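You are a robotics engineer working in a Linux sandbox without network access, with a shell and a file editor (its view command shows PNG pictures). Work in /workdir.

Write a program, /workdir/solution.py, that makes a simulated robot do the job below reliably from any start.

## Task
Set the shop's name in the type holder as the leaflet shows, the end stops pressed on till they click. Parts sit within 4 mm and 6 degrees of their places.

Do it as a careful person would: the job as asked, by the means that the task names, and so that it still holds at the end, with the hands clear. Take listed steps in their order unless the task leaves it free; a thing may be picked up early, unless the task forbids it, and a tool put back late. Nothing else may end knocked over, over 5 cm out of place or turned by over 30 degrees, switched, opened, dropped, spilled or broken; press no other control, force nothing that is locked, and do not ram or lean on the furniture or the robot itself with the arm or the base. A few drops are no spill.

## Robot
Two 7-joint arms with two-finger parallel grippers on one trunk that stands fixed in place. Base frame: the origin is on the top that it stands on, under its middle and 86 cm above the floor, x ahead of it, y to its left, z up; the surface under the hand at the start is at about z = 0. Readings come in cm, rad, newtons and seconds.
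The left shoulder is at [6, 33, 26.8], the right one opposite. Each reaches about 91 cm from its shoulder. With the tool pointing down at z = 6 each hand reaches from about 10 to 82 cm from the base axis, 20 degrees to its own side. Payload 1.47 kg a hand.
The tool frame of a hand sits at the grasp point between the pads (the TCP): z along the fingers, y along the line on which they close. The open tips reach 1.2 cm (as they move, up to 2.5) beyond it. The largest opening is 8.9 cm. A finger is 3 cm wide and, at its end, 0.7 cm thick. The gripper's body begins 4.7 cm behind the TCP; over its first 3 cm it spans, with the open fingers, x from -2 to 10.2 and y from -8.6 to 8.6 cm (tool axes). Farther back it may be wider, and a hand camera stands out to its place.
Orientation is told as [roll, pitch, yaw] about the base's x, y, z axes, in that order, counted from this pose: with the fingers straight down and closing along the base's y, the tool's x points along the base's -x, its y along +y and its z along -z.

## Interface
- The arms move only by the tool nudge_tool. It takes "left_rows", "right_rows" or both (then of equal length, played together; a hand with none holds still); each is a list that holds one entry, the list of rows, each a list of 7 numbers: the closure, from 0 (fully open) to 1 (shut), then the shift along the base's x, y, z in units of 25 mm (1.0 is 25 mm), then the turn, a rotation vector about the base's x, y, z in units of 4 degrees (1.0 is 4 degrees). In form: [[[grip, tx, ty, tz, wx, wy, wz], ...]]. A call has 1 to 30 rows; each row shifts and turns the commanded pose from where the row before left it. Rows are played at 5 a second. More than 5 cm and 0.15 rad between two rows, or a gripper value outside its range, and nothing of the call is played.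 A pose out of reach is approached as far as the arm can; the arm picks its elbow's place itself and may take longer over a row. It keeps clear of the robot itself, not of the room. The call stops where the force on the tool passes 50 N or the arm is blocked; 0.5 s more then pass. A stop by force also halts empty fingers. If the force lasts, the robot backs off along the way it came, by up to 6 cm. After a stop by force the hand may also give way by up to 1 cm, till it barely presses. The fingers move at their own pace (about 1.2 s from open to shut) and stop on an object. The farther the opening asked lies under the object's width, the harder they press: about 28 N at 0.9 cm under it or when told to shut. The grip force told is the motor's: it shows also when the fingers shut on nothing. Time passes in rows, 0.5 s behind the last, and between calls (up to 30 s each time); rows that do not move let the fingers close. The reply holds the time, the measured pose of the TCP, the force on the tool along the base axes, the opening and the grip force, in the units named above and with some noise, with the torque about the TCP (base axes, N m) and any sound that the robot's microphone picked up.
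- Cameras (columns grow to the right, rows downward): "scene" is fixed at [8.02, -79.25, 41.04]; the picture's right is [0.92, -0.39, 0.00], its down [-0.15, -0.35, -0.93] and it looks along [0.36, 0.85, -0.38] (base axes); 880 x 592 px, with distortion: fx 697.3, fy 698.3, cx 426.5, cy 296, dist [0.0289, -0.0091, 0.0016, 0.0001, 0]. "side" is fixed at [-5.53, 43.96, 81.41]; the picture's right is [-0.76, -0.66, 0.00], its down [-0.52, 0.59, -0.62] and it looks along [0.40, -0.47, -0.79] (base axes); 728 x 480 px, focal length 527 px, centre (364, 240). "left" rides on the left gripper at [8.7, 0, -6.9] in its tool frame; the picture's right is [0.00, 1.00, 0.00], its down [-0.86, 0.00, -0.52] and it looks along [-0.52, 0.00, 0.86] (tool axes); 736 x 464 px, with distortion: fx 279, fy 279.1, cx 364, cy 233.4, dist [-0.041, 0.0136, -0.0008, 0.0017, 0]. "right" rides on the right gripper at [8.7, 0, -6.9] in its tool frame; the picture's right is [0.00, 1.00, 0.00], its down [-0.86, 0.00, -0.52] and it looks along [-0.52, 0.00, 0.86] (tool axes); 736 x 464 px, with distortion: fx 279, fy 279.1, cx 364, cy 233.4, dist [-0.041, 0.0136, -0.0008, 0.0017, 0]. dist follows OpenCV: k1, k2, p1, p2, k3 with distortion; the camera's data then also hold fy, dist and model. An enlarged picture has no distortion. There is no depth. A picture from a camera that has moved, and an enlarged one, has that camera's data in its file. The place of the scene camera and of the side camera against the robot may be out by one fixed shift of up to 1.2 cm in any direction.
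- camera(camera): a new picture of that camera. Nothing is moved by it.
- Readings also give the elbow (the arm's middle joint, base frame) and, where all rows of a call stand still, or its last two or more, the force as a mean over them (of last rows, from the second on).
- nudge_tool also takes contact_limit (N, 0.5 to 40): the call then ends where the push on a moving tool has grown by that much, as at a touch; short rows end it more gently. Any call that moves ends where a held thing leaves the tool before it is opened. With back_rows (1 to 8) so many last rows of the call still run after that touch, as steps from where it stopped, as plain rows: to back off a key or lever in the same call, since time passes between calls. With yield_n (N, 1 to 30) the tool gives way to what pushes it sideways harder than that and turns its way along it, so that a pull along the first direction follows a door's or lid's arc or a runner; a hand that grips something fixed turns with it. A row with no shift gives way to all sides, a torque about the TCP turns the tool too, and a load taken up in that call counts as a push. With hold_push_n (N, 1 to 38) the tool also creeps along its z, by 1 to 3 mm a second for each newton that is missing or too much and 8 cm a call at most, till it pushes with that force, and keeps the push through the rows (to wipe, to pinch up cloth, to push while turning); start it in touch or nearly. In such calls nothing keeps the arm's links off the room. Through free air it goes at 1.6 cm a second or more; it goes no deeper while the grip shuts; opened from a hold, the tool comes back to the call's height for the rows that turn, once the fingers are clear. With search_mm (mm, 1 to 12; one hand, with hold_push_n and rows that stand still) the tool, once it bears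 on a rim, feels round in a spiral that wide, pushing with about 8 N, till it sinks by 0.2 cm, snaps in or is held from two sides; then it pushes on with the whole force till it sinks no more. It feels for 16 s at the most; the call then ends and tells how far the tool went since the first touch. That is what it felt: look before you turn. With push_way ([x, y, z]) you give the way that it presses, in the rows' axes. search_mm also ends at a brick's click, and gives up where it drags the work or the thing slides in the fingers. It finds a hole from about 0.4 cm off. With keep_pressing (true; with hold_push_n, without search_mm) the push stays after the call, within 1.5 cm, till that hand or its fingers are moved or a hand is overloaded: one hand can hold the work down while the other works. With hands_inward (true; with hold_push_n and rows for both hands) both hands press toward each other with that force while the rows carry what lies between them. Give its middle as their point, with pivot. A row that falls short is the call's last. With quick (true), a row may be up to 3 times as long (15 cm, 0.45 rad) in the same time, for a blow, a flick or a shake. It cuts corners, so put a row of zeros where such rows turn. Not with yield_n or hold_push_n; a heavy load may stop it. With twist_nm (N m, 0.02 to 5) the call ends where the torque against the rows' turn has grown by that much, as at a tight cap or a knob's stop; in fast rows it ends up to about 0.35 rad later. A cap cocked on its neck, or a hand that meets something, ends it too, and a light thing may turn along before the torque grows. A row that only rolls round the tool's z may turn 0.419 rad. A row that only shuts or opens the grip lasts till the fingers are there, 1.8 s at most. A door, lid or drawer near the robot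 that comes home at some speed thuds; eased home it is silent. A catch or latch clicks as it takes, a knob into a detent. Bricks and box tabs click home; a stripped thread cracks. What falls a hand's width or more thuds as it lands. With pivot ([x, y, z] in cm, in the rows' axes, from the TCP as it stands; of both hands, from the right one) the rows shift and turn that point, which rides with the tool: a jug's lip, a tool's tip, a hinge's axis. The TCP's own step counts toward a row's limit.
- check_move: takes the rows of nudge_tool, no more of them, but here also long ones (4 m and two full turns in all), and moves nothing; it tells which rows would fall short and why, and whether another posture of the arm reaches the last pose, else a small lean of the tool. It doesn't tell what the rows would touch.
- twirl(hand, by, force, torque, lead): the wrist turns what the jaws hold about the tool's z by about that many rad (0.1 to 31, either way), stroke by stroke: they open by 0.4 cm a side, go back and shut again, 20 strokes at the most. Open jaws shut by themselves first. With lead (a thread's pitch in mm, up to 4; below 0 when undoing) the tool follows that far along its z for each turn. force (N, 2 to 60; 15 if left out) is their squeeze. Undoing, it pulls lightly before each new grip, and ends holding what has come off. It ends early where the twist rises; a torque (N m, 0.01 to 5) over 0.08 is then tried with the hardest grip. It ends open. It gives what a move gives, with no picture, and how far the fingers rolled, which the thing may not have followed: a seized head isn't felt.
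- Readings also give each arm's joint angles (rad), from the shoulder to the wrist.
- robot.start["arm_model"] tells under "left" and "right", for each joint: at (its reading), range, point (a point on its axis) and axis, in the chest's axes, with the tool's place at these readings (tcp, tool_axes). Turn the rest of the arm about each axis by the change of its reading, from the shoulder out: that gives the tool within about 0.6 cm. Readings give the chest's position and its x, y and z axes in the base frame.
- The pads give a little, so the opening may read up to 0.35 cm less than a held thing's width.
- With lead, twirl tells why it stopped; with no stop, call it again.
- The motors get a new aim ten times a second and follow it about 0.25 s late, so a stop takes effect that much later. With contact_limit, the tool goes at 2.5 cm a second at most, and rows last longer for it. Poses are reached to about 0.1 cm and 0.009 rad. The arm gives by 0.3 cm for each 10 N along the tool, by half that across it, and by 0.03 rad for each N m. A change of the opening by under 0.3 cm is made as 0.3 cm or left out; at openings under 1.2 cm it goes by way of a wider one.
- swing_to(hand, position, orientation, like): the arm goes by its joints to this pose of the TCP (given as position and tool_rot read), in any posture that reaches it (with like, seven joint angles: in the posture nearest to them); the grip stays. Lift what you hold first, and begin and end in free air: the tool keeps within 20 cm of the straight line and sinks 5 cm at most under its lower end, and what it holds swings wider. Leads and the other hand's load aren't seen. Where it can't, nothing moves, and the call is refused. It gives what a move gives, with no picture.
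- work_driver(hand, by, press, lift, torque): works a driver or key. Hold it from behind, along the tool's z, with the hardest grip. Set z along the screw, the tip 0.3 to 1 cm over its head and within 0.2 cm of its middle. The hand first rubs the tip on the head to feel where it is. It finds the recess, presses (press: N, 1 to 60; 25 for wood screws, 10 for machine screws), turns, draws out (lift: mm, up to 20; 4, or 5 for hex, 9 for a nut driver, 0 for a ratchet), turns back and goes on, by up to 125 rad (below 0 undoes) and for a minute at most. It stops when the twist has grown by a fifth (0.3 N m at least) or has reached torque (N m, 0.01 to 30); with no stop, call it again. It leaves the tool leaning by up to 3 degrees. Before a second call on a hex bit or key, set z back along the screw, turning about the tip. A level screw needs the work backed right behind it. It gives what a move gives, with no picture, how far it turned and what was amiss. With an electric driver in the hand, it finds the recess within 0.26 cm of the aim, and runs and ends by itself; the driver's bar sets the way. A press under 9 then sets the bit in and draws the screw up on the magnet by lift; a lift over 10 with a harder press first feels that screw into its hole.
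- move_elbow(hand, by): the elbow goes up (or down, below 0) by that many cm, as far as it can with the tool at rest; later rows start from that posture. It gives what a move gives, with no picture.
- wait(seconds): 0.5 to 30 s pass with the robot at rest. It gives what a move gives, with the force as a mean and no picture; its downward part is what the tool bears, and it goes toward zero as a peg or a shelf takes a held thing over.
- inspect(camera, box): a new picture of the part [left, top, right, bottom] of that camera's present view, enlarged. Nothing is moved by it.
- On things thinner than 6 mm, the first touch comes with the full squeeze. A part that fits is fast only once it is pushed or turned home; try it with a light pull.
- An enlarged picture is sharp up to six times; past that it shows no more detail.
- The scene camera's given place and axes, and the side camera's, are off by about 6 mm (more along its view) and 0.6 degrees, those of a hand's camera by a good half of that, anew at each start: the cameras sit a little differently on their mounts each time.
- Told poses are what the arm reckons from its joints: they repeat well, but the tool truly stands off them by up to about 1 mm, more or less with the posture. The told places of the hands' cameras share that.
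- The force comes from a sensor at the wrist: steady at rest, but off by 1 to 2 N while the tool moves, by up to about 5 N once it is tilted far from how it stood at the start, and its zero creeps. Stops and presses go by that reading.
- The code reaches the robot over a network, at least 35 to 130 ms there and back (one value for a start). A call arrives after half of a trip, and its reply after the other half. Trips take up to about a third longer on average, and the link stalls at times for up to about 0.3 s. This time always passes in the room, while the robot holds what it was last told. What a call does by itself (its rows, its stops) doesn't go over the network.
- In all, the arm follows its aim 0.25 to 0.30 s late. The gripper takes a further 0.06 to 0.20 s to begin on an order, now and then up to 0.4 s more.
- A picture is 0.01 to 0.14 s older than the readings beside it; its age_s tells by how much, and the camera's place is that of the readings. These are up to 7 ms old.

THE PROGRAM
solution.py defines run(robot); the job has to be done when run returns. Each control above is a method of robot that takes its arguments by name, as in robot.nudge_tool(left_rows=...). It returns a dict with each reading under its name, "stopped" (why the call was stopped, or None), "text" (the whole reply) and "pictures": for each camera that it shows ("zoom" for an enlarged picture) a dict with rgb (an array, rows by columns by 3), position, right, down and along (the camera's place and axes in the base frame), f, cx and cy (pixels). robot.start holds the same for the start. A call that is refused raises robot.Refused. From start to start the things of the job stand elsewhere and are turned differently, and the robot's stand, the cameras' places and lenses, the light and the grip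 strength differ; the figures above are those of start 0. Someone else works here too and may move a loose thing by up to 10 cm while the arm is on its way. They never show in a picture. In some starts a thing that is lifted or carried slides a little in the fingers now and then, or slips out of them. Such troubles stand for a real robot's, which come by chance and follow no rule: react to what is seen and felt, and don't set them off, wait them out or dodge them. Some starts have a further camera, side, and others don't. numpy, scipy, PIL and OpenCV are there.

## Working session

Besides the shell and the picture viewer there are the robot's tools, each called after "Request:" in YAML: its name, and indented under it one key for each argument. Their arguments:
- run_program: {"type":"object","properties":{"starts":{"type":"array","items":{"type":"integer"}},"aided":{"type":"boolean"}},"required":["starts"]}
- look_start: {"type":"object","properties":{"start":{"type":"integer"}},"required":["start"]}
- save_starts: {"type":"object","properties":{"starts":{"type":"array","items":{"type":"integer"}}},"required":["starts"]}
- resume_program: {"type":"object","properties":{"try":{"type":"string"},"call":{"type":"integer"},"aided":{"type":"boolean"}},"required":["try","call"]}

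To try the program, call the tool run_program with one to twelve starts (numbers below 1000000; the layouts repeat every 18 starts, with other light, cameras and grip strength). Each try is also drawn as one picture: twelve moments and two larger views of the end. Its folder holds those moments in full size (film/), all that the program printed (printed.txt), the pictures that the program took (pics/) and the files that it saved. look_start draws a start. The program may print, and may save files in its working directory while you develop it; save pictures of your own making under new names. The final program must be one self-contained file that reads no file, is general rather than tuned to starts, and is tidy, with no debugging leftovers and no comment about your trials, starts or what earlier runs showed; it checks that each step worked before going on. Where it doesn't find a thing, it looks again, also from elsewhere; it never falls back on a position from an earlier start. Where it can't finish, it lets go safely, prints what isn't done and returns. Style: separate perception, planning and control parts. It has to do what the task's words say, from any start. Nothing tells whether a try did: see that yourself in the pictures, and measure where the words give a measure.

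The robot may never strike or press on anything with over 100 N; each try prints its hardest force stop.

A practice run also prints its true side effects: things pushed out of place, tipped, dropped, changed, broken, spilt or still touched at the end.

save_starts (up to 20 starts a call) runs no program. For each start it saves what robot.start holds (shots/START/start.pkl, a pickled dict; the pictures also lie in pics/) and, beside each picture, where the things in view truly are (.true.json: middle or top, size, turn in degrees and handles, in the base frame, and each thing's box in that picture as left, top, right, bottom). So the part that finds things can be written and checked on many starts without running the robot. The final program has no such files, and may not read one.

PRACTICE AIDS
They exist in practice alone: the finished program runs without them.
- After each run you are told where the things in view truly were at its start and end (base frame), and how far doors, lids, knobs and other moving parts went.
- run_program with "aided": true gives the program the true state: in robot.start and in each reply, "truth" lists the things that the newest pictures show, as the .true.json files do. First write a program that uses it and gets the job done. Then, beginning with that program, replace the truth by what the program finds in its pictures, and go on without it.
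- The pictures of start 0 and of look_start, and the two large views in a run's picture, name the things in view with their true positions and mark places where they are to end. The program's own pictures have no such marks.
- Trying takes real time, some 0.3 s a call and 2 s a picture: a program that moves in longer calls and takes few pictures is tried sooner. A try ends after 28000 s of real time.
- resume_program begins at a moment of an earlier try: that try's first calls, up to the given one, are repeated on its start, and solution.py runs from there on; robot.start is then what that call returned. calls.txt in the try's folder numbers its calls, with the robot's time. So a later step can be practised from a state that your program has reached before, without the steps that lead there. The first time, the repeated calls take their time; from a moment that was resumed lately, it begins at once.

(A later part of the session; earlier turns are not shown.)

```bash
cd /workdir && cat src/a_geometry.py src/b_facts.py src/e_holder.py src/g_bench.py
```

```text
"""Sets the shop's name in the type holder, as the leaflet shows.

The hand cameras find the holder and read every piece. Both end stops are pressed onto their pins till they
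click, then the type is set tight against the first stop; a piece that lies badly is first stood up on a bare
spot. Each step is checked by sight, touch or sound, and after a setback the bench is looked over again.

The parts, in order: geometry, known facts, perception, the bench's state, planning, control and the job.
"""

import dataclasses
import functools
import itertools
import math

import cv2
import numpy as np
from scipy.spatial import ConvexHull
from scipy.spatial.transform import Rotation

# --------------------------------------------------------------------------
# Geometry (cm, rad)
# --------------------------------------------------------------------------

EX, EY, EZ = np.eye(3)
HANDS = ("left", "right")
OTHER = {"left": "right", "right": "left"}
SIDE = {"left": 1, "right": -1}
TOOL_DOWN = np.diag([-1.0, 1.0, -1.0])
CORNERS = np.array(list(itertools.product((-1.0, 1.0), repeat=3)))


def nearer_first(point):
    """Both hands, the one on the side of this point first."""
    return sorted(HANDS, key=lambda hand: -SIDE[hand] * point[1])


def unit(v):
    return np.asarray(v, float) / np.linalg.norm(v)


def unit_rows(vectors):
    return vectors / np.linalg.norm(vectors, axis=-1, keepdims=True)


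def turn(vector):
    """Rotation matrix of a rotation vector."""
    return cv2.Rodrigues(np.asarray(vector, float))[0]


def turn_vector(matrix):
    return Rotation.from_matrix(matrix).as_rotvec()


def yaw(angle):
    return turn(EZ * angle)


class Pose:
    """A rigid transform: axes (columns of rot) and origin."""

    def __init__(self, rot=None, pos=(0.0, 0.0, 0.0)):
        self.rot = np.eye(3) if rot is None else np.asarray(rot, float)
        self.pos = np.asarray(pos, float)

    def __matmul__(self, other):
        return Pose(self.rot @ other.rot, self.rot @ other.pos + self.pos)

    def inv(self):
        return Pose(self.rot.T, -self.rot.T @ self.pos)

    def out(self, points):
        """Local points in the parent frame."""
        return np.asarray(points, float) @ self.rot.T + self.pos

    def into(self, points):
        """Parent points in the local frame."""
        return (np.asarray(points, float) - self.pos) @ self.rot

    def shifted(self, step):
        return Pose(self.rot, self.pos + step)

    def nudged(self, step):
        """Shifted by step[:3] and turned about its origin by step[3:6], in parent axes."""
        return Pose(turn(step[3:6]) @ self.rot, self.pos + step[:3])

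    def step_to(self, other):
        return np.r_[other.pos - self.pos, turn_vector(other.rot @ self.rot.T)]


def flat_pose(x, y, angle, z=0.0):
    return Pose(yaw(angle), (x, y, z))


def heading(pose):
    return math.atan2(pose.rot[1, 0], pose.rot[0, 0])


class Boxes:
    """Oriented boxes, given as (pose, half sizes)."""

    def __init__(self, items):
        self.rot = np.array([pose.rot for pose, _ in items])
        self.pos = np.array([pose.pos for pose, _ in items])
        self.half = np.array([half for _, half in items], float)

    def distances(self, points):
        """Signed distance of each point from each box."""
        local = np.einsum("...mi,mij->...mj", points[..., None, :] - self.pos, self.rot, optimize=True)
        return box_distance(local, self.half)

    def gaps(self, rots, places, centres, halves, enough=3.0):
        """For each frame (rots, places), the least gap between these boxes and boxes fixed in that frame."""
        placed = np.einsum("nij,kj->nki", rots, centres) + places[:, None]
        near = self.distances(placed) - np.linalg.norm(halves, axis=1)[:, None] < enough
        frame, own, other = np.nonzero(near)
        relative = np.swapaxes(rots[frame], 1, 2) @ self.rot[other]
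        offset = np.einsum("pi,pij->pj", self.pos[other] - placed[frame, own], rots[frame])
        theirs, mine = np.swapaxes(relative, 1, 2), np.broadcast_to(np.eye(3), relative.shape)
        crossed = np.cross(mine[:, :, None], theirs[:, None]).reshape(-1, 9, 3) + 1e-6
        axes = np.concatenate([mine, theirs, crossed / np.linalg.norm(crossed, axis=2, keepdims=True)], 1)
        apart = (np.abs(axes @ offset[..., None]) - np.abs(axes) @ halves[own, :, None]
                 - np.abs(axes @ relative) @ self.half[other, :, None])
        gaps = np.full(len(rots), enough)
        np.minimum.at(gaps, frame, apart.max(axis=(1, 2), initial=-np.inf))
        return gaps

    def hide(self, eye, points):
        """Whether a box stands between the eye and each point."""
        start = np.einsum("mi,mij->mj", eye - self.pos, self.rot)
        way = np.einsum("...i,mij->...mj", points - eye, self.rot, optimize=True) + 1e-9
        a, b = (-self.half - start) / way, (self.half - start) / way
        enter, leave = np.minimum(a, b).max(-1), np.maximum(a, b).min(-1)
        return np.any((enter < leave) & (enter < 1) & (leave > 0), axis=-1)


class Outline:
    """The convex outline round some places (x, y), seen from above."""

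    def __init__(self, places):
        self.sides = ConvexHull(places, qhull_options="QJ").equations

    def depth(self, points):
        """How far inside each point lies; below zero outside."""
        return -(points[..., :2] @ self.sides[:, :2].T + self.sides[:, 2]).max(-1)


def box_distance(local, half):
    outside = np.abs(local) - half
    return np.linalg.norm(np.maximum(outside, 0), axis=-1) + np.minimum(outside.max(-1), 0)


def ball_gaps(centres, radii, balls):
    """For each set of centres, the least gap to the fixed balls."""
    square = (centres ** 2).sum(-1)[..., None] + (balls[:, :3] ** 2).sum(-1) - 2 * centres @ balls[:, :3].T
    return (np.sqrt(np.maximum(square, 0)) - radii[:, None] - balls[:, 3]).min(axis=(1, 2))


def balls_hide(balls, eye, points):
    """Whether a ball stands between the eye and each point."""
    way, offset = points - eye, balls[:, :3] - eye
    length = np.linalg.norm(way, axis=-1, keepdims=True)
    along = way @ offset.T / length
    return np.any((along > 0) & (along < length) & ((offset ** 2).sum(1) - along ** 2 < balls[:, 3] ** 2), axis=-1)


def spheres(capsules):
    """Spheres (x, y, z, radius) that fill capsules (from, to, radius)."""
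    out = []
    for a, b, radius in capsules:
        count = int(np.ceil(np.linalg.norm(np.subtract(b, a)) / (0.8 * radius))) + 1
        out += [(*p, radius) for p in np.linspace(a, b, count)]
    return np.array(out)


# --------------------------------------------------------------------------
# What is known beforehand: the robot's shape, the parts and the leaflet's steps
# --------------------------------------------------------------------------

CAMERA_MOUNT = Pose([[0.0, -0.8563, -0.5164], [1.0, 0.0, 0.0], [0.0, -0.5164, 0.8563]], (8.675, 0.0, -6.89))
FULL_OPENING = 8.89
FINGER_HALF_WIDTH = 1.56
PAD_GIVE = 0.04
# The pitch that a camera's place lacks when it is fitted to the plain outline of the fingers.
FINGER_FIT_BIAS = 0.005

# Capsules (from, to, radius) of the right arm's foot and links, from the shoulder, with the arm straight up.
# The left arm is its mirror image.
LINK_CAPSULES = (
    [((0, 0, -24), (0, 0, -12), 4.9)],
    [((0, 0, -10), (0, 0, 0), 5.0)],
    [((0, 0, 0), (0, 7, 0), 5.0), ((0, 7, 0), (0, 7, 9), 4.6), ((0, 7, 9), (0, 0, 13), 4.6),
     ((0, 0, 13), (0, 0, 19), 4.6)],
    [((0, 0, 21), (5.25, 0, 29.3), 4.6)],
    [((5.25, 0, 29.3), (5.25, -6, 29.3), 4.4), ((5.25, -6, 29.3), (-2.5, 0, 42), 4.2),
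     ((-2.5, 0, 42), (-2.5, 0, 46), 4.0)],
    [((-2.5, 0, 48), (-2.5, 0, 52), 4.0), ((-2.5, 0, 52), (-2.5, -6, 57), 3.0),
     ((-2.5, -6, 57), (-2.5, -4, 63.55), 3.5)],
    [((-2.5, -2, 63.55), (-2.5, 1, 63.55), 3.9), ((-10.1, 0, 63), (-10.1, 0, 70), 4.3)],
)
# The gripper's round parts and its camera, in tool axes.
HAND_CAPSULES = [((0, 0, -15), (0, 0, -10), 4.0), ((4, 0, -12), (8.7, 0, -7.5), 1.2),
                 ((8.8, -0.6, -7.4), (8.8, 0.6, -7.4), 1.8)]
MAST_CAPSULES = [((0, 0, 0), (0, 0, 6), 4.7), ((-4, 0, 8), (5, 0, 8), 3.0), ((0, 0, 8), (-13, 0, 70), 3.0)]
FLANGE_RADIUS = 6.4
# Balls (x, y, z, radius), from a shoulder, round the column out of which the robot keeps its hands.
FOOT_ROOM = np.array([(0, 0, -depth, 6.8 + 0.02 * depth) for depth in range(0, 27, 3)])

HOLDER_HALF = np.array([11.68, 3.03])
HOLDER_FLOOR = 2.2
RAIL_TOP = 3.0
RAIL_Y = (1.09, 1.72)
PIN_X = 8.45
PIN_TOP = 3.2
STOP_TOP = 4.2
LINE_TOP = 4.5
TRAY_HALF = np.array([11.3, 6.1])
TRAY_FLOOR = 1.0
TRAY_TOP = 1.3
LEAFLET_HALF_WIDTH = 21.0
LEAFLET_LEAN = 0.55

# A piece's own axes: x along the line, y up the letter, z out of its face (a stop: away from its hole).
STOP, DIAMOND = "end stop", "diamond"
BODY_DEPTH = 2.12
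RELIEF = 0.2
WIDTHS = {STOP: 2.0, DIAMOND: 1.25,
          "L": 1.4, "E": 1.58, "T": 1.62, "R": 1.7, "N": 1.78, "V": 1.85, "O": 1.95, "A": 2.05}
STOP_SEAM = 0.26
STROKE_WIDTH = 0.27
STROKES = {
    DIAMOND: [[(0, 0.47), (0.38, 0), (0, -0.47), (-0.38, 0), (0, 0.47), (0, -0.47)], [(0.1, 0.2), (0.1, -0.2)],
              [(-0.1, 0.2), (-0.1, -0.2)]],
    "L": [[(0.47, 0.76), (0.47, -0.75), (-0.48, -0.75)]],
    "E": [[(-0.53, 0.71), (0.52, 0.71), (0.52, -0.76), (-0.53, -0.76)], [(-0.38, 0), (0.52, 0)]],
    "T": [[(-0.58, 0.73), (0.58, 0.73)], [(0, 0.73), (0, -0.78)]],
    "R": [[(0.62, -0.78), (0.62, 0.72), (-0.1, 0.72), (-0.42, 0.6), (-0.56, 0.33), (-0.42, 0.05), (-0.1, -0.06),
           (0.62, -0.06)], [(0, -0.1), (-0.58, -0.76)]],
    "N": [[(-0.63, 0.76), (-0.63, -0.78), (0.63, 0.76), (0.63, -0.78)]],
    "V": [[(-0.68, 0.77), (0, -0.78), (0.68, 0.77)]],
    "O": [[(0.72 * math.cos(k * math.pi / 12), 0.74 * math.sin(k * math.pi / 12) - 0.02) for k in range(25)]],
    "A": [[(-0.77, -0.77), (0, 0.8), (0.77, -0.77)], [(-0.5, -0.29), (0.5, -0.29)]],
}
SAME_UPSIDE_DOWN = (STOP, DIAMOND, "O", "N")
# The leaflet's line in the order of its steps. It runs along the holder's -x, with the label on the -y side.
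LINE = (DIAMOND, "O", "R", "R", "A", "V", "E", "L", DIAMOND)
ALL_PIECES = (STOP, STOP, *LINE, "N", "T")


def body_half(name):
    return np.array([WIDTHS[name], BODY_DEPTH, 2.0 if name == STOP else 2.1]) / 2


def finger_tip(opening):
    """How far the tips reach beyond the TCP; the fingers swing on 5.5 cm links."""
    return 5.5 * math.sqrt(1 - ((opening / 2 - 0.9) / 5.5) ** 2) - 3.004


def hand_boxes(opening, inward=0.0):
    """Centres and half sizes of boxes round the fingers and the palm, in tool axes."""
    tip, half = finger_tip(opening), opening / 2
    low, high = [(-2.4, -5.3, -10.0), (-5.5, -2.2, -12.0)], [(2.4, 5.3, -4.7), (-2.5, 2.2, -8.0)]
    knuckle = 5.15 - opening ** 2 / 80
    for near, far, thick, wide in ((0.0, 0.8, 0.95, FINGER_HALF_WIDTH), (0.8, 2.0, 1.5, FINGER_HALF_WIDTH),
                                   (2.0, 4.2, 2.0, FINGER_HALF_WIDTH), (4.2, tip + 5.0, 3.6, FINGER_HALF_WIDTH),
                                   (5.7, tip + 8.5, knuckle, 0.7)):
        for inner, outer in ((half - inward, half + thick), (-half - thick, inward - half)):
            low.append((-wide, inner, tip - far))
            high.append((wide, outer, tip - near))
    return np.add(low, high) / 2, np.subtract(high, low) / 2


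# --------------------------------------------------------------------------
# Perception: the bench's layout
# --------------------------------------------------------------------------

class Plan:
    """Views laid over one another on a level plane, seen from above; rows run along x, columns along y."""

    CELL = 0.2

    def __init__(self, views, x_range, y_range, blockers=None, ignored=()):
        self.views, self.origin = views, np.array([x_range[0], y_range[0]], float)
        self.xy = np.dstack(np.meshgrid(np.arange(*x_range, self.CELL), np.arange(*y_range, self.CELL), indexing="ij"))
        self.colours = [Colours(view, 0.9, ignored) for view in views]
        coarse = np.dstack([self.xy[::5, ::5], np.full(self.xy[::5, ::5].shape[:2], 1.3)])
        self.weights = []
        for view in views:
            shown = view.shows(coarse, 6)
            if blockers is not None:
                shown &= ~blockers.hide(view.pose.pos, coarse)
            sight = view.pose.pos - coarse
            steep = sight[..., 2] / np.linalg.norm(sight, axis=2)
            weight = cv2.erode(shown.astype(np.float32), np.ones((3, 3))) * np.clip(2.5 * steep - 1.2, 0, 1)
            self.weights.append(np.kron(weight, np.ones((5, 5)))[:self.xy.shape[0], :self.xy.shape[1]])
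        self.seen = sum(self.weights)

    def share(self, material, height, doubt=0.05):
        """For each cell, the share of the views that show this material there."""
        points = np.dstack([self.xy, np.full(self.xy.shape[:2], height)])
        total = sum(weight * view.sample(getattr(colours, material).astype(np.float32), view.project(points))
                    for view, colours, weight in zip(self.views, self.colours, self.weights))
        return (total / (self.seen + doubt)).astype(np.float32)

    def disc(self, radius):
        size = 2 * int(round(radius / self.CELL)) + 1
        return cv2.getStructuringElement(cv2.MORPH_ELLIPSE, (size, size))

    def rectangles(self, mask, size):
        """Poses of the patches that are rectangles of about this size, the best fit first."""
        found = []
        for contour in cv2.findContours(mask, cv2.RETR_EXTERNAL, cv2.CHAIN_APPROX_NONE)[0]:
            corners = cv2.boxPoints(cv2.minAreaRect(contour))[:, ::-1] * self.CELL + self.origin
            sides = sorted((corners[1] - corners[0], corners[2] - corners[1]), key=np.linalg.norm, reverse=True)
            misfit = np.abs(np.linalg.norm(sides, axis=1) - size).max()
            if misfit < 2.5:
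                found.append((misfit, flat_pose(*corners.mean(0), math.atan2(sides[0][1], sides[0][0]))))
        return [pose for _, pose in sorted(found, key=lambda item: item[0])]


def find_leaflet(views):
    """The middle of the leaflet's front edge: a long straight border with wood before it and paper behind."""
    plan = Plan(views, (28, 80), (-62, 62))
    paper, wood = plan.share("pale", 0.0), plan.share("wood", 0.0)
    middle = np.array(paper.shape[::-1]) / 2
    depth, length = int(2.0 / plan.CELL), int(2 * LEAFLET_HALF_WIDTH / plan.CELL)
    best = (0.25, None)
    for degrees in np.arange(-30.0, 30.5, 1.5):
        warp = cv2.getRotationMatrix2D(tuple(middle), degrees, 1.0)
        behind, before = (cv2.warpAffine(image, warp, paper.shape[::-1]) for image in (paper - wood, wood - paper))
        behind = np.minimum(*(cv2.blur(behind, (1, k * depth), anchor=(0, 0)) for k in (1, 5)))
        before = cv2.blur(before, (1, depth), anchor=(0, depth - 1))
        score = cv2.blur(np.minimum(behind, before), (length, 1), borderType=cv2.BORDER_CONSTANT)
        _, value, _, at = cv2.minMaxLoc(score)
        if value > best[0]:
            column, row = cv2.invertAffineTransform(warp) @ (*at, 1.0)
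            best = (value, flat_pose(*(plan.origin + np.array([row, column]) * plan.CELL), -math.radians(degrees)))
    return best[1]


def find_trays(plan, top):
    felt = ((plan.share("felt", TRAY_FLOOR) > 0.45) & (top.depth(plan.xy) > 0)).astype(np.uint8)
    felt = cv2.morphologyEx(cv2.morphologyEx(felt, cv2.MORPH_OPEN, plan.disc(0.4)), cv2.MORPH_CLOSE, plan.disc(0.6))
    return plan.rectangles(felt, 2 * TRAY_HALF - 1.2)


def find_holder(plan, top):
    """The holder's rough pose on the bench top; which way round it lies is left open."""
    steel = ((plan.share("grey", HOLDER_FLOOR) > 0.5) & (top.depth(plan.xy) > 0)).astype(np.uint8)
    steel = cv2.morphologyEx(cv2.morphologyEx(steel, cv2.MORPH_CLOSE, plan.disc(0.6)), cv2.MORPH_OPEN, plan.disc(1.0))
    return next(iter(plan.rectangles(steel, 2 * HOLDER_HALF)), None)


def find_spots(plan, top, heights=(1.0, 1.6, 2.2, 3.4)):
    """Places over the bench top that may hold a piece, as (place, whether it is black, strength), the surest first."""
    disc = plan.disc(0.8).astype(np.float32)
    layers = [(height, material == "black", cv2.filter2D(plan.share(material, height, 0.3), -1, disc / disc.sum()))
              for height in heights for material in ("brass", "black")]
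    scores = np.array([layer / (0.42 if dark else 0.2) for _, dark, layer in layers])
    best, spots = scores.max(0) * (top.depth(plan.xy) > -1.5), []
    while best.max() > 1.0 and len(spots) < 30:
        row, column = np.unravel_index(best.argmax(), best.shape)
        height, dark, _ = layers[scores[:, row, column].argmax()]
        near = np.linalg.norm(plan.xy - plan.xy[row, column], axis=2)
        weight = np.maximum(best - 0.5 * best[row, column], 0) * (near < 1.5)
        middle = np.tensordot(weight, plan.xy, 2) / weight.sum()
        spots.append((np.r_[middle, height], dark, best[row, column]))
        best[np.linalg.norm(plan.xy - middle, axis=2) < 2.3] = 0
    return spots


def find_bare_spots(plan):
    """Places (x, y) with plain bench top all round."""
    disc = plan.disc(4.5).astype(np.float32)
    wood = cv2.filter2D(plan.share("wood", 0.0), -1, disc / disc.sum(), borderType=cv2.BORDER_CONSTANT)
    return plan.xy[::10, ::10][wood[::10, ::10] > 0.8]


def rectangle(half, z):
    """The four sides of a level rectangle, counter-clockwise from above."""
    a, b = half
    corners = np.array([(-a, -b, z), (a, -b, z), (a, b, z), (-a, b, z)])
    return np.stack([corners, np.roll(corners, -1, 0)], 1)


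def fit_holder(views, guess, blockers, lengthwise):
    """The holder's pose from the outline of its steel top against the wood, and how well it fits.

    It is shifted across, turned and, only if so asked, shifted lengthwise; the outline may look a little wider.
    """
    points, ways, _ = edge_points(rectangle(HOLDER_HALF, HOLDER_FLOOR - 0.05), 0.12)
    placed, outward, slack = guess.out(points), np.cross(ways, EZ), 0.5
    seen = [view.shows(placed) & ~blockers.hide(view.pose.pos, placed) for view in views]

    def outline(x, k):
        pose = views[k].pose.inv() @ guess @ flat_pose(*x[:3])
        return pose.out(points + x[3] * outward), ways @ pose.rot.T, seen[k]

    scale = max(view.scale(guess.pos) for view in views)
    reaches = [int(max(4, slack * scale * k)) for k in (1.0, 0.6, 0.3, 0.1)] + [4]
    x, share = fit_edges(views, outline, np.zeros(4), [slack if lengthwise else 1e-4, slack, slack / 6, 0.05],
                         reaches, lambda slopes, k: slopes[..., 2] - slopes[..., 0], 0.02)
    return guess @ flat_pose(*x[:3]), share


def label_darkness(view, holder, side):
    """How much darker the middle of one long side is than its ends; None if the view doesn't show it."""
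    x, z = np.meshgrid(np.linspace(-10.5, 10.5, 85), np.linspace(0.6, 1.7, 6))
    points = holder.out(np.dstack([x, np.full(x.shape, side * HOLDER_HALF[1]), z]))
    shown, middle, ends = view.shows(points), np.abs(x) < 5.0, np.abs(x) > 7.5
    if side * unit(holder.into(view.pose.pos))[1] < 0.3 or min(shown[middle].mean(), shown[ends].mean()) < 0.3:
        return None
    light = view.sample(view.log[..., 0], view.project(points))
    return np.percentile(light[shown & ends], 30) - np.percentile(light[shown & middle], 30)


def label_votes(views, holder):
    """Evidence that the label is on the holder's -y side; below zero if it is on the other."""
    shades = [[shade for view in views if (shade := label_darkness(view, holder, side)) is not None]
              for side in (-1, 1)]
    return sum(sign * (np.median(seen) - 0.22) for sign, seen in zip((1, -1), shades) if seen)


# --------------------------------------------------------------------------
# What has been found on the bench
# --------------------------------------------------------------------------

@dataclasses.dataclass(eq=False)
class Slot:
    """A place in the holder: the piece that it takes and that piece's middle along the channel."""

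    name: str
    x: float

    def pose(self, holder):
        return holder @ Pose(pos=(self.x, 0.0, HOLDER_FLOOR + body_half(self.name)[2]))


def leaflet_slots():
    """The places in the order of the leaflet's steps; the line is set tight against the first stop."""
    slots, edge = [Slot(STOP, PIN_X), Slot(STOP, -PIN_X)], PIN_X - WIDTHS[STOP] / 2
    for name in LINE:
        slots.append(Slot(name, edge - WIDTHS[name] / 2))
        edge -= WIDTHS[name]
    return slots


class Piece:
    """A piece of type or an end stop. Until it has been read, it has no name and a generous box."""

    def __init__(self, spot, dark):
        self.dark = dark
        self.name = None
        self.pose = Pose(pos=spot)
        self.sure = self.turned_by_touch = False
        self.slot = None
        self.moves = self.readings = self.impasses = 0
        self.failed_picks = []

    @property
    def half(self):
        return np.full(3, 1.4) if self.name is None else body_half(self.name)

    @property
    def face_up(self):
        return self.pose.rot[2, 2] > 0.75

    def box(self):
        if self.name in (None, STOP) or self.slot is not None:
            return self.pose, self.half
        return self.pose @ Pose(pos=EZ * RELIEF / 2), self.half + EZ * RELIEF / 2


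def rest_height(name, rot):
    """The height of a piece's middle over the level on which it rests with these axes."""
    corners = CORNERS * body_half(name) + np.outer(CORNERS[:, 2] > 0, EZ) * (0 if name == STOP else RELIEF)
    return -(corners @ rot[2]).min()


def levelled(rot):
    """These axes, turned the shortest way till one of them stands upright."""
    axis = np.abs(rot[2]).argmax()
    up = rot[:, axis] * np.sign(rot[2, axis])
    sine = np.cross(up, EZ)
    return turn(sine / np.sinc(math.acos(min(up[2], 1.0)) / math.pi)) @ rot


def fallen_flat(name, pose):
    """Where a piece comes to rest that is let go leaning a little on the bench top."""
    rot = levelled(pose.rot)
    return Pose(rot, np.r_[pose.pos[:2], rest_height(name, rot)])


class Bench:
    def __init__(self, feet):
        self.feet = feet
        self.leaflet = None
        self.top = None
        self.holder = None
        self.trays = []
        self.pieces = []
        self.bare_spots = np.zeros((0, 2))
        self.slots = leaflet_slots()
        self.in_doubt = True

    def backdrop(self):
        """Boxes (pose, half sizes) of the leaflet and of all that stands behind it."""
        boxes = [(Pose(pos=(90, 0, 0)), (26, 100, 24))]
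        if self.leaflet is not None:
            face = self.leaflet @ Pose(turn(EY * LEAFLET_LEAN))
            boxes.append((face @ Pose(pos=(5.0, 0, 15.0)), (6.0, LEAFLET_HALF_WIDTH + 2.0, 17.0)))
        return boxes

    def rails(self):
        half = (HOLDER_HALF[0], np.ptp(RAIL_Y) / 2, RAIL_TOP)
        return [(self.holder @ Pose(pos=(0, side * np.mean(RAIL_Y), 0)), half) for side in (-1, 1)]

    def fixtures(self):
        """Boxes of all that is not a piece, the bench top first."""
        boxes = [(Pose(pos=(30, 0, -50)), (150, 150, 50)), *self.backdrop()]
        for foot in self.feet:
            boxes += [(flat_pose(*foot[:2], k * math.pi / 4), (FLANGE_RADIUS, 2.65, 1.2)) for k in range(4)]
        boxes += [(flat_pose(*tray.pos[:2], heading(tray)), (*(TRAY_HALF + 0.1), TRAY_TOP)) for tray in self.trays]
        if self.holder is not None:
            boxes += [(self.holder, (*(HOLDER_HALF + 0.1), HOLDER_FLOOR)), *self.rails()]
            boxes += [(self.holder @ Pose(pos=(side * PIN_X, 0, 0)), (0.3, 0.3, PIN_TOP)) for side in (-1, 1)]
        else:
            boxes.append((Pose(pos=(30, 0, 0)), (30, 60, 4.5)))
        return boxes

    def boxes(self, without=None):
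        return self.fixtures() + [piece.box() for piece in self.pieces if piece is not without]

    def blockers(self):
        """What may hide the holder's outline."""
        return Boxes(self.backdrop() + [piece.box() for piece in self.pieces])

    def loose(self):
        return [piece for piece in self.pieces if piece.slot is None]

    def placed(self):
        return [piece for piece in self.pieces if piece.slot is not None]

    def complete(self):
        return len(self.pieces) >= len(ALL_PIECES)

    def missing(self, piece):
        """The names that no other piece has for sure."""
        taken = [other.name for other in self.pieces if other.sure and other is not piece]
        return {name for name in ALL_PIECES if taken.count(name) < ALL_PIECES.count(name)}

    def line_boxes(self):
        """Boxes round the pieces that are set and round their mirror images in the steel."""
        return [(piece.pose.shifted(-0.9 * EZ), piece.half + (0.15, 0.15, 1.2)) for piece in self.placed()]

    def slot_under(self, piece):
        """The open slot in which a piece already sits, if there is one."""
        for slot in self.open_slots():
            offset = slot.pose(self.holder).inv() @ piece.pose
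            way = abs(offset.rot[1, 1]) if piece.name in SAME_UPSIDE_DOWN else offset.rot[1, 1]
            if slot.name == piece.name != STOP and np.abs(offset.pos).max() < 0.3 and min(way, offset.rot[2, 2]) > 0.99:
                return slot
        return None

    def put_top(self, bare):
        """Takes the bench top's outline from its bare places; those well away from its edge may take a piece."""
        self.top = Outline(bare)
        self.bare_spots = bare[self.top.depth(bare) > 9.0]

    def put_holder(self, pose):
        self.holder = pose
        for piece in self.placed():
            piece.pose = piece.slot.pose(pose)

    def strike_off(self, piece):
        """Forgets a piece that isn't where it was thought to be; the bench then has to be looked over."""
        self.pieces.remove(piece)
        self.in_doubt = self.in_doubt or piece.name is not None

    def open_slots(self):
        return [slot for slot in self.slots if all(piece.slot is not slot for piece in self.pieces)]

    def room_after(self, slot):
        """How much of the channel is free beyond a slot, on the side away from the first stop."""
        ends = [piece.slot.x + piece.half[0] for piece in self.pieces if piece.slot and piece.slot.x < slot.x]
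        return slot.x - WIDTHS[slot.name] / 2 - max(ends, default=-HOLDER_HALF[0])

    def is_tight(self, slot):
        """Whether a slot is closed in on both sides."""
        return self.room_after(slot) < 0.5

    def over_holder(self, point):
        return self.holder is not None and np.all(np.abs(self.holder.into(point)[:2]) < HOLDER_HALF)

    def level(self, point):
        """The height of the floor under a point."""
        if self.over_holder(point):
            return HOLDER_FLOOR
        return TRAY_FLOOR if any(np.all(np.abs(tray.into(point)[:2]) < TRAY_HALF) for tray in self.trays) else 0.0

    def settled(self, name, pose):
        """A measured pose; where it lies flat, exactly so and on the level that bears it."""
        if np.abs(pose.rot[2]).max() < math.cos(0.05):
            return pose
        rot, floor = levelled(pose.rot), self.level(pose.pos)
        bottom = pose.pos[2] - rest_height(name, rot)
        levels = (floor, TRAY_TOP, RAIL_TOP, STOP_TOP, LINE_TOP)
        level = min(levels, key=lambda z: abs(z - bottom) + 0.15 * (z != floor))
        return Pose(rot, pose.pos + EZ * (level - bottom) * (abs(level - bottom) < 0.4))
```

```bash
cd /workdir && cat src/i_space.py src/n_travel.py src/p_scout.py src/r_job.py
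```

```text
class Space:
    """The free space of one arm among the room's boxes, the mast and the other arm."""

    HAND_BALLS = spheres(HAND_CAPSULES)
    JOINT_WEIGHTS = np.array([1.0, 1.0, 0.7, 0.7, 0.5, 0.5, 0.3])
    ARM_GAP = 0.7
    ROUTE_GAP = 1.5
    EDGE_GAP = 5.0

    def __init__(self, arm, room, other_arm, other_posture):
        self.arm = arm
        self.room = Boxes(room)
        other_hand = other_arm.tool(other_posture).out([(0, y, -2) for y in (-4, 0, 4)])
        self.fixed = np.vstack([spheres(MAST_CAPSULES), np.c_[other_hand, np.full(3, 5.5)],
                                np.c_[other_arm.ball_centres(other_posture)[0], other_arm.balls[:, 3] + 1.0]])
        self.opaque = np.vstack([self.fixed, arm.balls[arm.ball_links < 2] + np.r_[arm.shoulder, 0.0]])
        self.barred = np.vstack([self.fixed, *(FOOT_ROOM + np.r_[owner.shoulder, 0.0] for owner in (arm, other_arm))])

    def finger_gaps(self, rots, places, opening, inward=0.0, enough=3.0):
        """Clearance of the fingers and the palm at each tool pose."""
        centres, halves = hand_boxes(opening, inward)
        balls = self.barred[np.linalg.norm(self.barred[:, None, :3] - places, axis=2).min(1) < 24]
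        local = np.einsum("nbi,nij->nbj", balls[:, :3] - places[:, None], rots)
        robot = box_distance(local[:, :, None] - centres, halves) - balls[:, 3:] - self.ARM_GAP
        return np.minimum(self.room.gaps(rots, places, centres, halves, enough), robot.min(axis=(1, 2), initial=enough))

    def body_gaps(self, rots, places):
        """Clearance of the gripper's body and camera at each tool pose."""
        centres = np.einsum("nij,kj->nki", rots, self.HAND_BALLS[:, :3]) + places[:, None]
        radii = self.HAND_BALLS[:, 3]
        return np.minimum((self.room.distances(centres).min(-1) - radii).min(1), ball_gaps(centres, radii, self.barred))

    def arm_gaps(self, postures):
        """Clearance of the links and the gripper's body in each posture."""
        centres, radii = self.arm.ball_centres(postures), self.arm.balls[:, 3]
        moving = self.arm.ball_links >= 2
        a, b, apart = self.arm.ball_pairs
        own = (np.linalg.norm(centres[:, a] - centres[:, b], axis=2) - apart).min(1)
        room = (self.room.distances(centres[:, moving]).min(-1) - radii[moving]).min(1)
        return np.minimum.reduce([own, room, ball_gaps(centres[:, moving], radii[moving], self.fixed)])

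    def postures(self, tool, near, count=1):
        """The best few clear postures for a tool pose that differ from one another, with their costs."""
        options = self.arm.postures(tool)
        costs = self.arm.strain(options) + 0.5 * np.abs(options - near) @ self.JOINT_WEIGHTS
        order = np.argsort(costs)[:240:2]
        options, costs = options[order], costs[order]
        chosen = []
        for first in range(0, len(options), 30):
            batch = slice(first, first + 30)
            gaps = self.arm_gaps(options[batch])
            rated = costs[batch] + 0.5 * np.maximum(2.5 - gaps, 0)
            for k in np.argsort(rated):
                posture = options[batch][k]
                if gaps[k] > self.ARM_GAP and all(np.abs(posture - other).max() > 0.6 for other, _ in chosen):
                    chosen.append((posture, rated[k]))
                    if len(chosen) == count:
                        return chosen
        return chosen

    def follow(self, posture, tool):
        """The clear posture for a tool pose close by, or None where the arm would have to swing round."""
        options = self.arm.postures(tool, margin=0.04)
        change = np.linalg.norm(options - posture, axis=1)
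        order = [k for k in np.argsort(change)[:4] if change[k] < 0.9]
        clear = [k for k, gap in zip(order, self.arm_gaps(options[order])) if gap > self.ARM_GAP] if order else []
        return options[clear[0]] if clear else None

    def gaps(self, postures, opening, load=None):
        """Clearance of the whole arm and of its load in each posture.

        A load is given by its pose in the tool, its half sizes and the outline well within which it has to stay.
        """
        rots, places = self.arm.tools(postures)
        gaps = np.minimum(self.arm_gaps(postures), self.finger_gaps(rots, places, opening, enough=2.0))
        if load is not None:
            pose, half, top = load
            held = self.room.gaps(rots @ pose.rot, rots @ pose.pos + places, np.zeros((1, 3)), half[None], 2.0)
            gaps = np.minimum.reduce([gaps, held, top.depth(places) - self.EDGE_GAP])
        return gaps

    def _leg_is_clear(self, a, b, opening, load):
        count = int(np.abs(b - a) @ self.JOINT_WEIGHTS / 0.06) + 3
        gaps = self.gaps(np.linspace(a, b, count), opening, load)
        steps = np.arange(count) * 0.1 - 0.25
        return np.all(gaps > np.minimum(np.minimum(gaps[0] + steps, gaps[-1] + steps[::-1]), self.ROUTE_GAP))

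    def route(self, start, goal, opening, load=None, attempt=0):
        """Postures that lead to the goal by straight, clear joint moves, others at each attempt; None without any."""
        random = np.random.default_rng(attempt)
        sides, ends = ([[start]], [[goal]]), (start, goal)
        if attempt < 2 and self._leg_is_clear(start, goal, opening, load):
            return self._short_legs([start, goal])
        for spread in (0.12, 0.25, 0.4, 0.6, 0.8):
            share = random.uniform(0.0, 1.0, (80, 1))
            vias = ends[0] + share * (ends[1] - ends[0]) + random.normal(0, spread, (80, 7))
            vias = np.clip(vias, self.arm.limits[:, 0] + 0.15, self.arm.limits[:, 1] - 0.15)
            vias = vias[self.gaps(vias, opening, load) > 1.9]
            detour = sum(np.linalg.norm((vias - end) * self.JOINT_WEIGHTS, axis=1) for end in ends)
            for via in vias[np.argsort(detour + 0.02 * self.arm.tools(vias)[1][:, 2])[:10]]:
                links = [next((c for c in chains[:6] if self._leg_is_clear(c[-1], via, opening, load)), None)
                         for chains in sides]
                if links[0] and links[1]:
                    return self._short_legs(links[0] + [via] + links[1][::-1])
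                for chains, link in zip(sides, links):
                    if link:
                        chains.insert(1, link + [via])
        return None

    def _short_legs(self, path):
        """The path without its start, its legs split till the tool keeps near a straight line in each."""
        out = []
        for a, b in zip(path, path[1:]):
            places = self.arm.tools(np.linspace(a, b, 11))[1]
            astray = np.linalg.norm(places - np.linspace(places[0], places[-1], 11), axis=1).max()
            if astray > 12 or places[:, 2].min() < min(places[0, 2], places[-1, 2]) - 3:
                out += self._short_legs([a, (a + b) / 2, b])
            else:
                out.append(b)
        return out

    def sees(self, eye, point, radius):
        """Whether nothing stands between the eye and a ball round the point."""
        way = unit(eye - point)
        steps = np.arange(radius + 0.3, np.linalg.norm(eye - point), 0.5)
        line = point + steps[:, None] * way
        return (self.room.distances(line).min() > 0.9 * min(radius, 1.3)
                and ball_gaps(line[None], np.full(len(line), radius), self.opaque)[0] > 0)


class Travel:
    """Moves an arm through the free space, with the other one at rest."""

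    # Routes keep above a piece's height everywhere, for a piece may lie where none was seen.
    LOW_AIR = (Pose(pos=(30, 0, 0)), (150, 150, 2.4))

    def __init__(self, rig, bench):
        self.rig, self.bench = rig, bench
        self.rest = {}

    def space(self, hand, without=None):
        other = OTHER[hand]
        return Space(self.rig.arms[hand], self.bench.boxes(without), self.rig.arms[other],
                     self.rest.get(other, self.rig.joints(other)))

    def go(self, hand, posture, piece=None, held=None):
        """Swings to a posture; held is the pose of the carried piece in the tool. Tells whether it got there."""
        other = OTHER[hand]
        if other in self.rest and not self.rig.stands_in(other, self.rest[other]):
            self.park(other)
        return self._follow_route(hand, posture, piece, held)

    def reach(self, hand, tool):
        options = self.space(hand).postures(tool, self.rig.joints(hand), 3)
        return any(self.go(hand, posture) for posture, _ in options)

    def park(self, hand):
        """Brings an arm to its rest, out to its own side."""
        rig = self.rig
        for _ in range(4):
            if hand in self.rest:
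                options = [self.rest[hand]]
            else:
                tool = Pose(upright_tool(math.pi), (33, 52 * SIDE[hand], 24))
                options = [posture for posture, _ in self.space(hand).postures(tool, rig.joints(hand), 3)]
            for posture in options:
                if self._follow_route(hand, posture):
                    self.rest[hand] = posture
                    return
            rig.shift(hand, 4 * EZ + 2 * EY * SIDE[hand], contact_limit=8)
        raise Setback(f"the {hand} arm found no way to its rest")

    def _follow_route(self, hand, posture, piece=None, held=None):
        rig, other = self.rig, OTHER[hand]
        space = Space(rig.arms[hand], [*self.bench.boxes(piece), self.LOW_AIR], rig.arms[other], rig.joints(other))
        for attempt in range(4):
            if space.gaps(rig.joints(hand)[None], rig.opening(hand))[0] < (space.ROUTE_GAP if attempt else 0.3):
                self._make_room(hand)
            load = piece and (held, piece.half + RELIEF, self.bench.top)
            path = space.route(rig.joints(hand), posture, rig.opening(hand), load, attempt)
            if path and all(self._swing(hand, leg, piece) for leg in path):
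                return True
        return False

    def _swing(self, hand, posture, piece, splits=3):
        """One leg of a route. A leg that is refused is split, and its shortest parts go by rows."""
        rig, stalled = self.rig, False
        if not rig.swing(hand, posture):
            if splits:
                halves = ((rig.joints(hand) + posture) / 2, posture)
                return all(self._swing(hand, half, piece, splits - 1) for half in halves)
            tool = rig.arms[hand].tool(posture)
            rig.move(hand, tool, 0.5, contact_limit=8)
            stalled = np.linalg.norm(rig.tool(hand).pos - tool.pos) > 0.3
        if piece is not None and not rig.holds(hand):
            raise Setback(f"the {piece.name} slipped out on the way")
        if rig.stopped():
            self.bench.in_doubt = True
            raise Setback(f"the {hand} arm met something")
        return not stalled and rig.stands_in(hand, posture)

    def _make_room(self, hand):
        """Draws a hand that stands cramped up and away from the nearer of the arms' feet."""
        place = self.rig.tool(hand).pos
        away = min(((place - foot) * (1, 1, 0) for foot in self.bench.feet), key=np.linalg.norm)
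        self.rig.shift(hand, 2.5 * EZ + 2.0 * unit(away) * (place[0] < 35), contact_limit=6)


# --------------------------------------------------------------------------
# Control: looking
# --------------------------------------------------------------------------

class Scout:
    """Takes the pictures and keeps the bench up to date."""

    # Camera places (x, y) for the left hand, each with the side of the hand that the camera is on.
    STATIONS = (((25, 46), math.pi / 2), ((36, 28), 0.0), ((25, 5), -math.pi / 2), ((19, 17), math.pi))
    OUTER_STATIONS = (((28, 58), 0.0), ((30, 58), math.pi))
    GOOD_FIT = 0.55
    SURE_SPOT = 1.35

    def __init__(self, rig, bench, travel):
        self.rig, self.bench, self.travel = rig, bench, travel
        self.calibrated = set()
        self.surveys = 0
        self.holder_missed = False

    def calibrate(self, hand):
        """Finds how the hand's camera sits, from pictures of the fingers over a plain background."""
        rig, best = self.rig, (0.0, Pose())
        for x, y in ((38, 44), (40, 30), (28, 50), (40, 14), (24, 10)):
            if not self.travel.reach(hand, Pose(upright_tool(math.pi, -0.3), (x, y * SIDE[hand], 13))):
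                continue
            views, openings = [], []
            for opening, box in ((3.0, (272, 250, 456, 366)), (FULL_OPENING, (131, 255, 315, 371)),
                                 (FULL_OPENING, (413, 255, 597, 371))):
                rig.grip(hand, opening)
                views.append(rig.enlarged(hand, box))
                openings.append(rig.opening(hand))
            error, share = fit_mount_error(views, openings)
            best = max(best, (share, error), key=lambda item: item[0])
            if share > 0.95:
                break
        rig.mount_error[hand] = best[1]
        self.calibrated.add(hand)

    def survey(self, far_out=False, afresh=False):
        """Looks over the bench, then reads whatever is not where it was known to be, or all afresh."""
        bench, views = self.bench, self._overview(self.STATIONS + self.OUTER_STATIONS * far_out)
        bench.leaflet = bench.leaflet or find_leaflet(views)
        plan = self._plan(views)
        bare = find_bare_spots(plan)
        if len(bare) < 50:
            raise Setback("the bench top wasn't seen")
        bench.put_top(bare)
        bench.trays = max(find_trays(plan, bench.top), bench.trays, key=len)
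        rough, spots = find_holder(plan, bench.top), find_spots(plan, bench.top)
        if rough is not None and (bench.holder is None or self.holder_missed
                                  or np.linalg.norm(rough.pos - bench.holder.pos) > 1.0):
            if bench.holder is None:
                self._note_spots([spot for spot in spots if spot[2] > self.SURE_SPOT])
            self._locate_holder(rough)
            spots = find_spots(self._plan(views), bench.top) if bench.placed() else spots
        if bench.holder is None:
            raise Setback("the type holder wasn't found")
        shown = self._note_spots([spot for spot in spots if spot[2] > self.SURE_SPOT])
        for piece in sorted(bench.loose(), key=lambda piece: piece.pose.pos[1]):
            if afresh or piece.name is None or piece not in shown:
                self.read(piece)
        if bench.placed() and not bench.complete():
            self._follow_up(self._spots_on_holder())
        self._follow_up([spot for spot in spots if spot[2] <= self.SURE_SPOT])
        bench.in_doubt = False

    def _follow_up(self, spots):
        """Reads these doubtful spots, as long as a piece is missing."""
        for spot in spots:
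            for piece in [] if self.bench.complete() else self._note_spots([spot]):
                if piece.name is None:
                    self.read(piece)

    def _spots_on_holder(self):
        """Spots on the line or close beside it, which hide in it from above; they are looked for from low down."""
        bench, middle = self.bench, self.bench.holder.pos + LINE_TOP * EZ
        views = [self._look(middle + 2 * EZ, heading(bench.holder) + side, 0.95, 24, 9.5, clear=1.0, leeway=0.5)
                 for side in (math.pi / 2, -math.pi / 2)]
        if not any(views):
            return []
        plan = Plan(list(filter(None, views)), *(middle[:2, None].round() + (-16, 16)), None, bench.line_boxes())
        return [spot for spot in find_spots(plan, bench.top, (4.0, 6.0)) if bench.over_holder(spot[0])]

    def _overview(self, stations):
        """Pictures from high up all round; each survey takes them from slightly other places."""
        views, veer = [], (0.0, 0.5, -0.5)[self.surveys % 3]
        self.surveys += 1
        for hand in HANDS:
            self.rig.grip(hand, FULL_OPENING)
            for (x, y), azimuth in stations:
                rot = upright_tool(SIDE[hand] * (azimuth + veer), -0.15)
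                eye = np.array([x + 4 * abs(veer), SIDE[hand] * (y + 6 * veer), 33])
                if self.travel.reach(hand, Pose(rot, eye - rot @ CAMERA_MOUNT.pos)):
                    views.append(self.rig.picture(hand))
        if not views:
            raise Setback("no view of the bench was reached")
        return views

    def _plan(self, views):
        return Plan(views, (-8, 62), (-78, 78), Boxes(self.bench.backdrop()), self.bench.line_boxes())

    def _note_spots(self, spots):
        """The pieces that these spots show; a new one is added for each spot that none explains."""
        bench, shown = self.bench, []
        for place, dark, _ in spots:
            known = [piece for piece in bench.loose()
                     if piece.dark == dark and np.linalg.norm(piece.pose.pos[:2] - place[:2]) < 1.5]
            if not known:
                height = place[2] if place[2] > RAIL_TOP + 0.5 else bench.level(place) + 1.1
                known = [Piece(np.r_[place[:2], height], dark)]
                bench.pieces += known
            shown += known
        return shown

    def _locate_holder(self, rough):
        """Fits the holder from both long sides and tells them apart by the label."""
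        bench, views, known = self.bench, [], self.bench.holder
        bench.holder = rough
        try:
            for attempt, azimuth in enumerate(heading(rough) + np.array([0.5, -0.5, 0.3, -0.7, 0.7, -0.3]) * math.pi):
                view = self._look(rough.pos + 2.5 * EZ, azimuth, 0.6 + 0.1 * (attempt // 2), 27, 9.5, clear=3.0)
                views += [view] if view else []
                if attempt % 2 and views:
                    holder, share = fit_holder(views, rough, bench.blockers(), lengthwise=True)
                    votes = label_votes(views, holder)
                    if share > 0.5 and abs(votes) > (0.25 if attempt < 5 else 0.08):
                        known = flat_pose(*holder.pos[:2], heading(holder) + math.pi * (votes < 0))
                        return
        finally:
            bench.put_holder(known)

    def _look(self, point, azimuth, slant, distance, radius, piece=None, clear=1.8, leeway=0.8):
        """A close-up of a point from about this direction, by the nearer hand if it can; else None."""
        for hand in nearer_first(point):
            options = viewpoints(self.travel.space(hand, piece), self.rig.joints(hand), point, azimuth, slant,
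                                 distance, clear, leeway)
            for posture in itertools.islice(options, 3):
                self.rig.grip(hand, FULL_OPENING)
                if self.travel.go(hand, posture):
                    return self.rig.close_up(hand, point, radius)
        return None

    def _sight(self, view, piece, place, ignored=()):
        return Sight(view, place, piece.dark, Boxes(self.bench.boxes(piece)[1:]), ignored, self.bench.rails())

    def read(self, piece):
        """Measures and names a piece from several sides; it is struck off if it isn't there."""
        bench, sights, reading, misses = self.bench, [], None, 0
        place, slant = piece.pose.pos, 0.85 if piece.dark else 0.72
        count, first = 4 if piece.dark else 3, math.pi + 0.7 * piece.readings
        if place[2] > LINE_TOP and bench.over_holder(place):
            count, first, slant = 4, heading(bench.holder) + math.pi / 4, 0.95
        piece.readings += 1
        for k in range(count + 3):
            azimuth, lean, leeway = first + 2 * math.pi * (k + 0.5 * (k >= count)) / count, slant, 0.8
            if reading is not None and not reading.sure and abs(reading.wanted[2]) < 0.6:
                wanted = reading.wanted
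                azimuth, lean, leeway = math.atan2(wanted[1], wanted[0]) + 0.4 * (k % 3 - 1), 1.05, 0.5
            view = self._look(place, azimuth, lean, 22, 2.8, piece, leeway=leeway)
            sight = view and self._sight(view, piece, place, bench.line_boxes())
            if sight and sight.hull is not None:
                sights.append(sight)
                place = meeting_point(sights, place) if sights[1:] else view.on_level(sight.middle, place[2])[0]
            elif sight:
                misses += 1
                if misses > len(sights) + 1:
                    break
            if k >= count - 1 and sights[1:] and (reading is None or sight is sights[-1]):
                reading = Reading(sights, place, bench.level(place), piece.dark, bench.missing(piece))
                if reading.sure and reading.share > 0.7:
                    break
        others = [other for other in bench.pieces if other is not piece and other.name is not None]
        if (reading is None or reading.share < self.GOOD_FIT
                or any(np.linalg.norm(other.pose.pos - reading.pose.pos) < 1.0 for other in others)):
            bench.strike_off(piece)
            return
        piece.name, piece.sure, piece.turned_by_touch = reading.name, reading.sure, False
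        piece.pose = bench.settled(reading.name, reading.pose)
        piece.slot = bench.slot_under(piece)

    def refit(self, hand, piece, slack, freedoms, least_share, axes=np.eye(3)):
        """A piece's pose from one picture taken where the hand is, or None if it isn't about where it was.

        Each of the freedoms is tried; a later one has to fit clearly better.
        """
        sight = self._sight(self.rig.close_up(hand, piece.pose.pos, 2.4), piece, piece.pose.pos)
        if sight.hull is None:
            return None
        fits = [track_piece(sight, piece.pose, piece.name, slack, freedom, axes) for freedom in freedoms]
        pose, share = fits[np.argmax([share - 0.25 * k for k, (_, share) in enumerate(fits)])]
        return pose if share > least_share else None

    def holder_from(self, hand, point):
        """The holder's pose as this hand sees it in its present posture."""
        bench = self.bench
        view = self.rig.close_up(hand, np.r_[point[:2], HOLDER_FLOOR], 7.0)
        holder, share = fit_holder([view], bench.holder, bench.blockers(), lengthwise=False)
        looked_up, self.holder_missed = self.holder_missed, share < 0.5
        if self.holder_missed and not looked_up:
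            bench.in_doubt = True
            raise Setback("the type holder isn't where it was seen")
        return bench.holder if self.holder_missed else holder

    def sees_set(self, hand, piece, pose):
        """Whether a piece shows in its slot, from where the hand is or else from beside the holder."""
        sight = self._sight(self.rig.close_up(hand, pose.pos, 2.4), piece, pose.pos)
        return shows_piece(sight, pose, piece.name) or not self._unseen([piece], 2.8)

    def check_line(self):
        """Looks at the finished line; a piece that doesn't show in it is read again."""
        for piece in self._unseen([piece for piece in self.bench.placed() if piece.name != STOP], 9.5):
            piece.slot = None
            self.read(piece)

    def _unseen(self, pieces, radius):
        """Those of these set pieces that show in their slots from neither long side of the holder."""
        middle = np.mean([piece.pose.pos for piece in pieces], axis=0) + 2.5 * EZ
        for side in (0.5, -0.5, 0.35, -0.65):
            azimuth = heading(self.bench.holder) + side * math.pi
            view = pieces and self._look(middle, azimuth, 0.55, 22, radius, clear=1.0)
            if view:
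                pieces = [piece for piece in pieces
                          if not shows_piece(self._sight(view, piece, piece.pose.pos), piece.pose, piece.name)]
        return pieces


# --------------------------------------------------------------------------
# The job
# --------------------------------------------------------------------------

class Job:
    MOST_SETBACKS = 40
    MOST_SEARCHES = 4
    MOST_MOVES = 10
    MOST_IMPASSES = 4

    def __init__(self, robot):
        self.troubles = (Setback, robot.Refused, ValueError, cv2.error)
        self.rig = Rig(robot)
        self.bench = Bench([arm.shoulder for arm in self.rig.arms.values()])
        self.travel = Travel(self.rig, self.bench)
        self.scout = Scout(self.rig, self.bench, self.travel)
        self.handling = Handling(self.rig, self.bench, self.travel, self.scout)
        self.searches = 0
        self.line_checked = False

    def run(self):
        for _ in range(self.MOST_SETBACKS):
            if self.succeeds(self.work):
                break
            self.succeeds(self.handling.put_away)
        for hand in HANDS:
            any(self.succeeds(self.travel.park, hand) for _ in range(2))
        missing = [slot.name for slot in self.bench.open_slots()]
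        print("Not set: " + ", ".join(missing) + "." if missing else "The name is set and both end stops have clicked.")

    def succeeds(self, action, *arguments):
        try:
            action(*arguments)
        except self.troubles as trouble:
            print(f"Setback: {trouble}.")
            return False
        return True

    def work(self):
        """Carries on from wherever the job stands, till it is done or a piece can't be found."""
        self.prepare()
        while self.searches <= self.MOST_SEARCHES:
            if self.bench.in_doubt:
                self.scout.survey()
            elif self.rig.pops:
                self.handling.press_again(self.rig.pops.pop())
            elif self.bench.open_slots():
                self.step(self.bench.open_slots()[0])
            elif not self.line_checked:
                self.line_checked = True
                self.scout.check_line()
            else:
                return

    def prepare(self):
        """Brings both arms to their rests and calibrates their cameras, once."""
        rig, bench = self.rig, self.bench
        bench.leaflet = bench.leaflet or find_leaflet(list(rig.first_views.values()))
        for hand in sorted(HANDS, key=lambda hand: -SIDE[hand] * rig.tool(hand).pos[1]):
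            if hand not in self.travel.rest:
                self.travel.park(hand)
        for hand in HANDS:
            if hand not in self.scout.calibrated:
                self.scout.calibrate(hand)

    def step(self, slot):
        """One look or one move toward filling a slot."""
        piece = self.choose(slot)
        if piece is None:
            self.searches += 1
            if self.searches <= self.MOST_SEARCHES:
                self.scout.survey(far_out=True, afresh=self.searches % 2 == 0)
        elif not piece.sure and piece.readings < 2 + piece.moves + piece.face_up:
            self.scout.read(piece)
        elif move := best_move(self.planners(piece), slot):
            self.handling.carry_out(move)
            self.searches = 0 if move.slot else self.searches
        else:
            piece.impasses += 1
            self.scout.read(piece)
            raise Setback(f"no way was found to take the {slot.name}")

    def choose(self, slot):
        """A piece that lies on the holder, or else the handiest with this slot's name.

        After a vain search, one whose face hasn't been seen will do.
        """
        loose = [piece for piece in self.bench.loose()
                 if piece.name and piece.moves < self.MOST_MOVES and piece.impasses < self.MOST_IMPASSES]
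        named = ([piece for piece in loose if self.bench.over_holder(piece.pose.pos)]
                 or [piece for piece in loose if piece.name == slot.name])
        if named:
            return max(named, key=lambda piece: (piece.sure, -len(piece.failed_picks) - piece.impasses, piece.face_up,
                                                 piece.moves, piece.pose.rot[2, 2]))
        unsure = [piece for piece in loose if not (piece.sure or piece.face_up) and piece.dark == (slot.name == STOP)]
        return min(unsure if self.searches > 1 else [], key=lambda piece: abs(WIDTHS[piece.name] - WIDTHS[slot.name]),
                   default=None)

    def planners(self, piece):
        """The hand on the piece's side comes first, but they take turns where picks keep failing."""
        hands = nearer_first(piece.pose.pos)[::-1 if len(piece.failed_picks) % 4 > 1 else 1]
        return [Planner(hand, self.travel.space(hand, piece), self.rig.joints(hand), self.bench, piece)
                for hand in hands]
```

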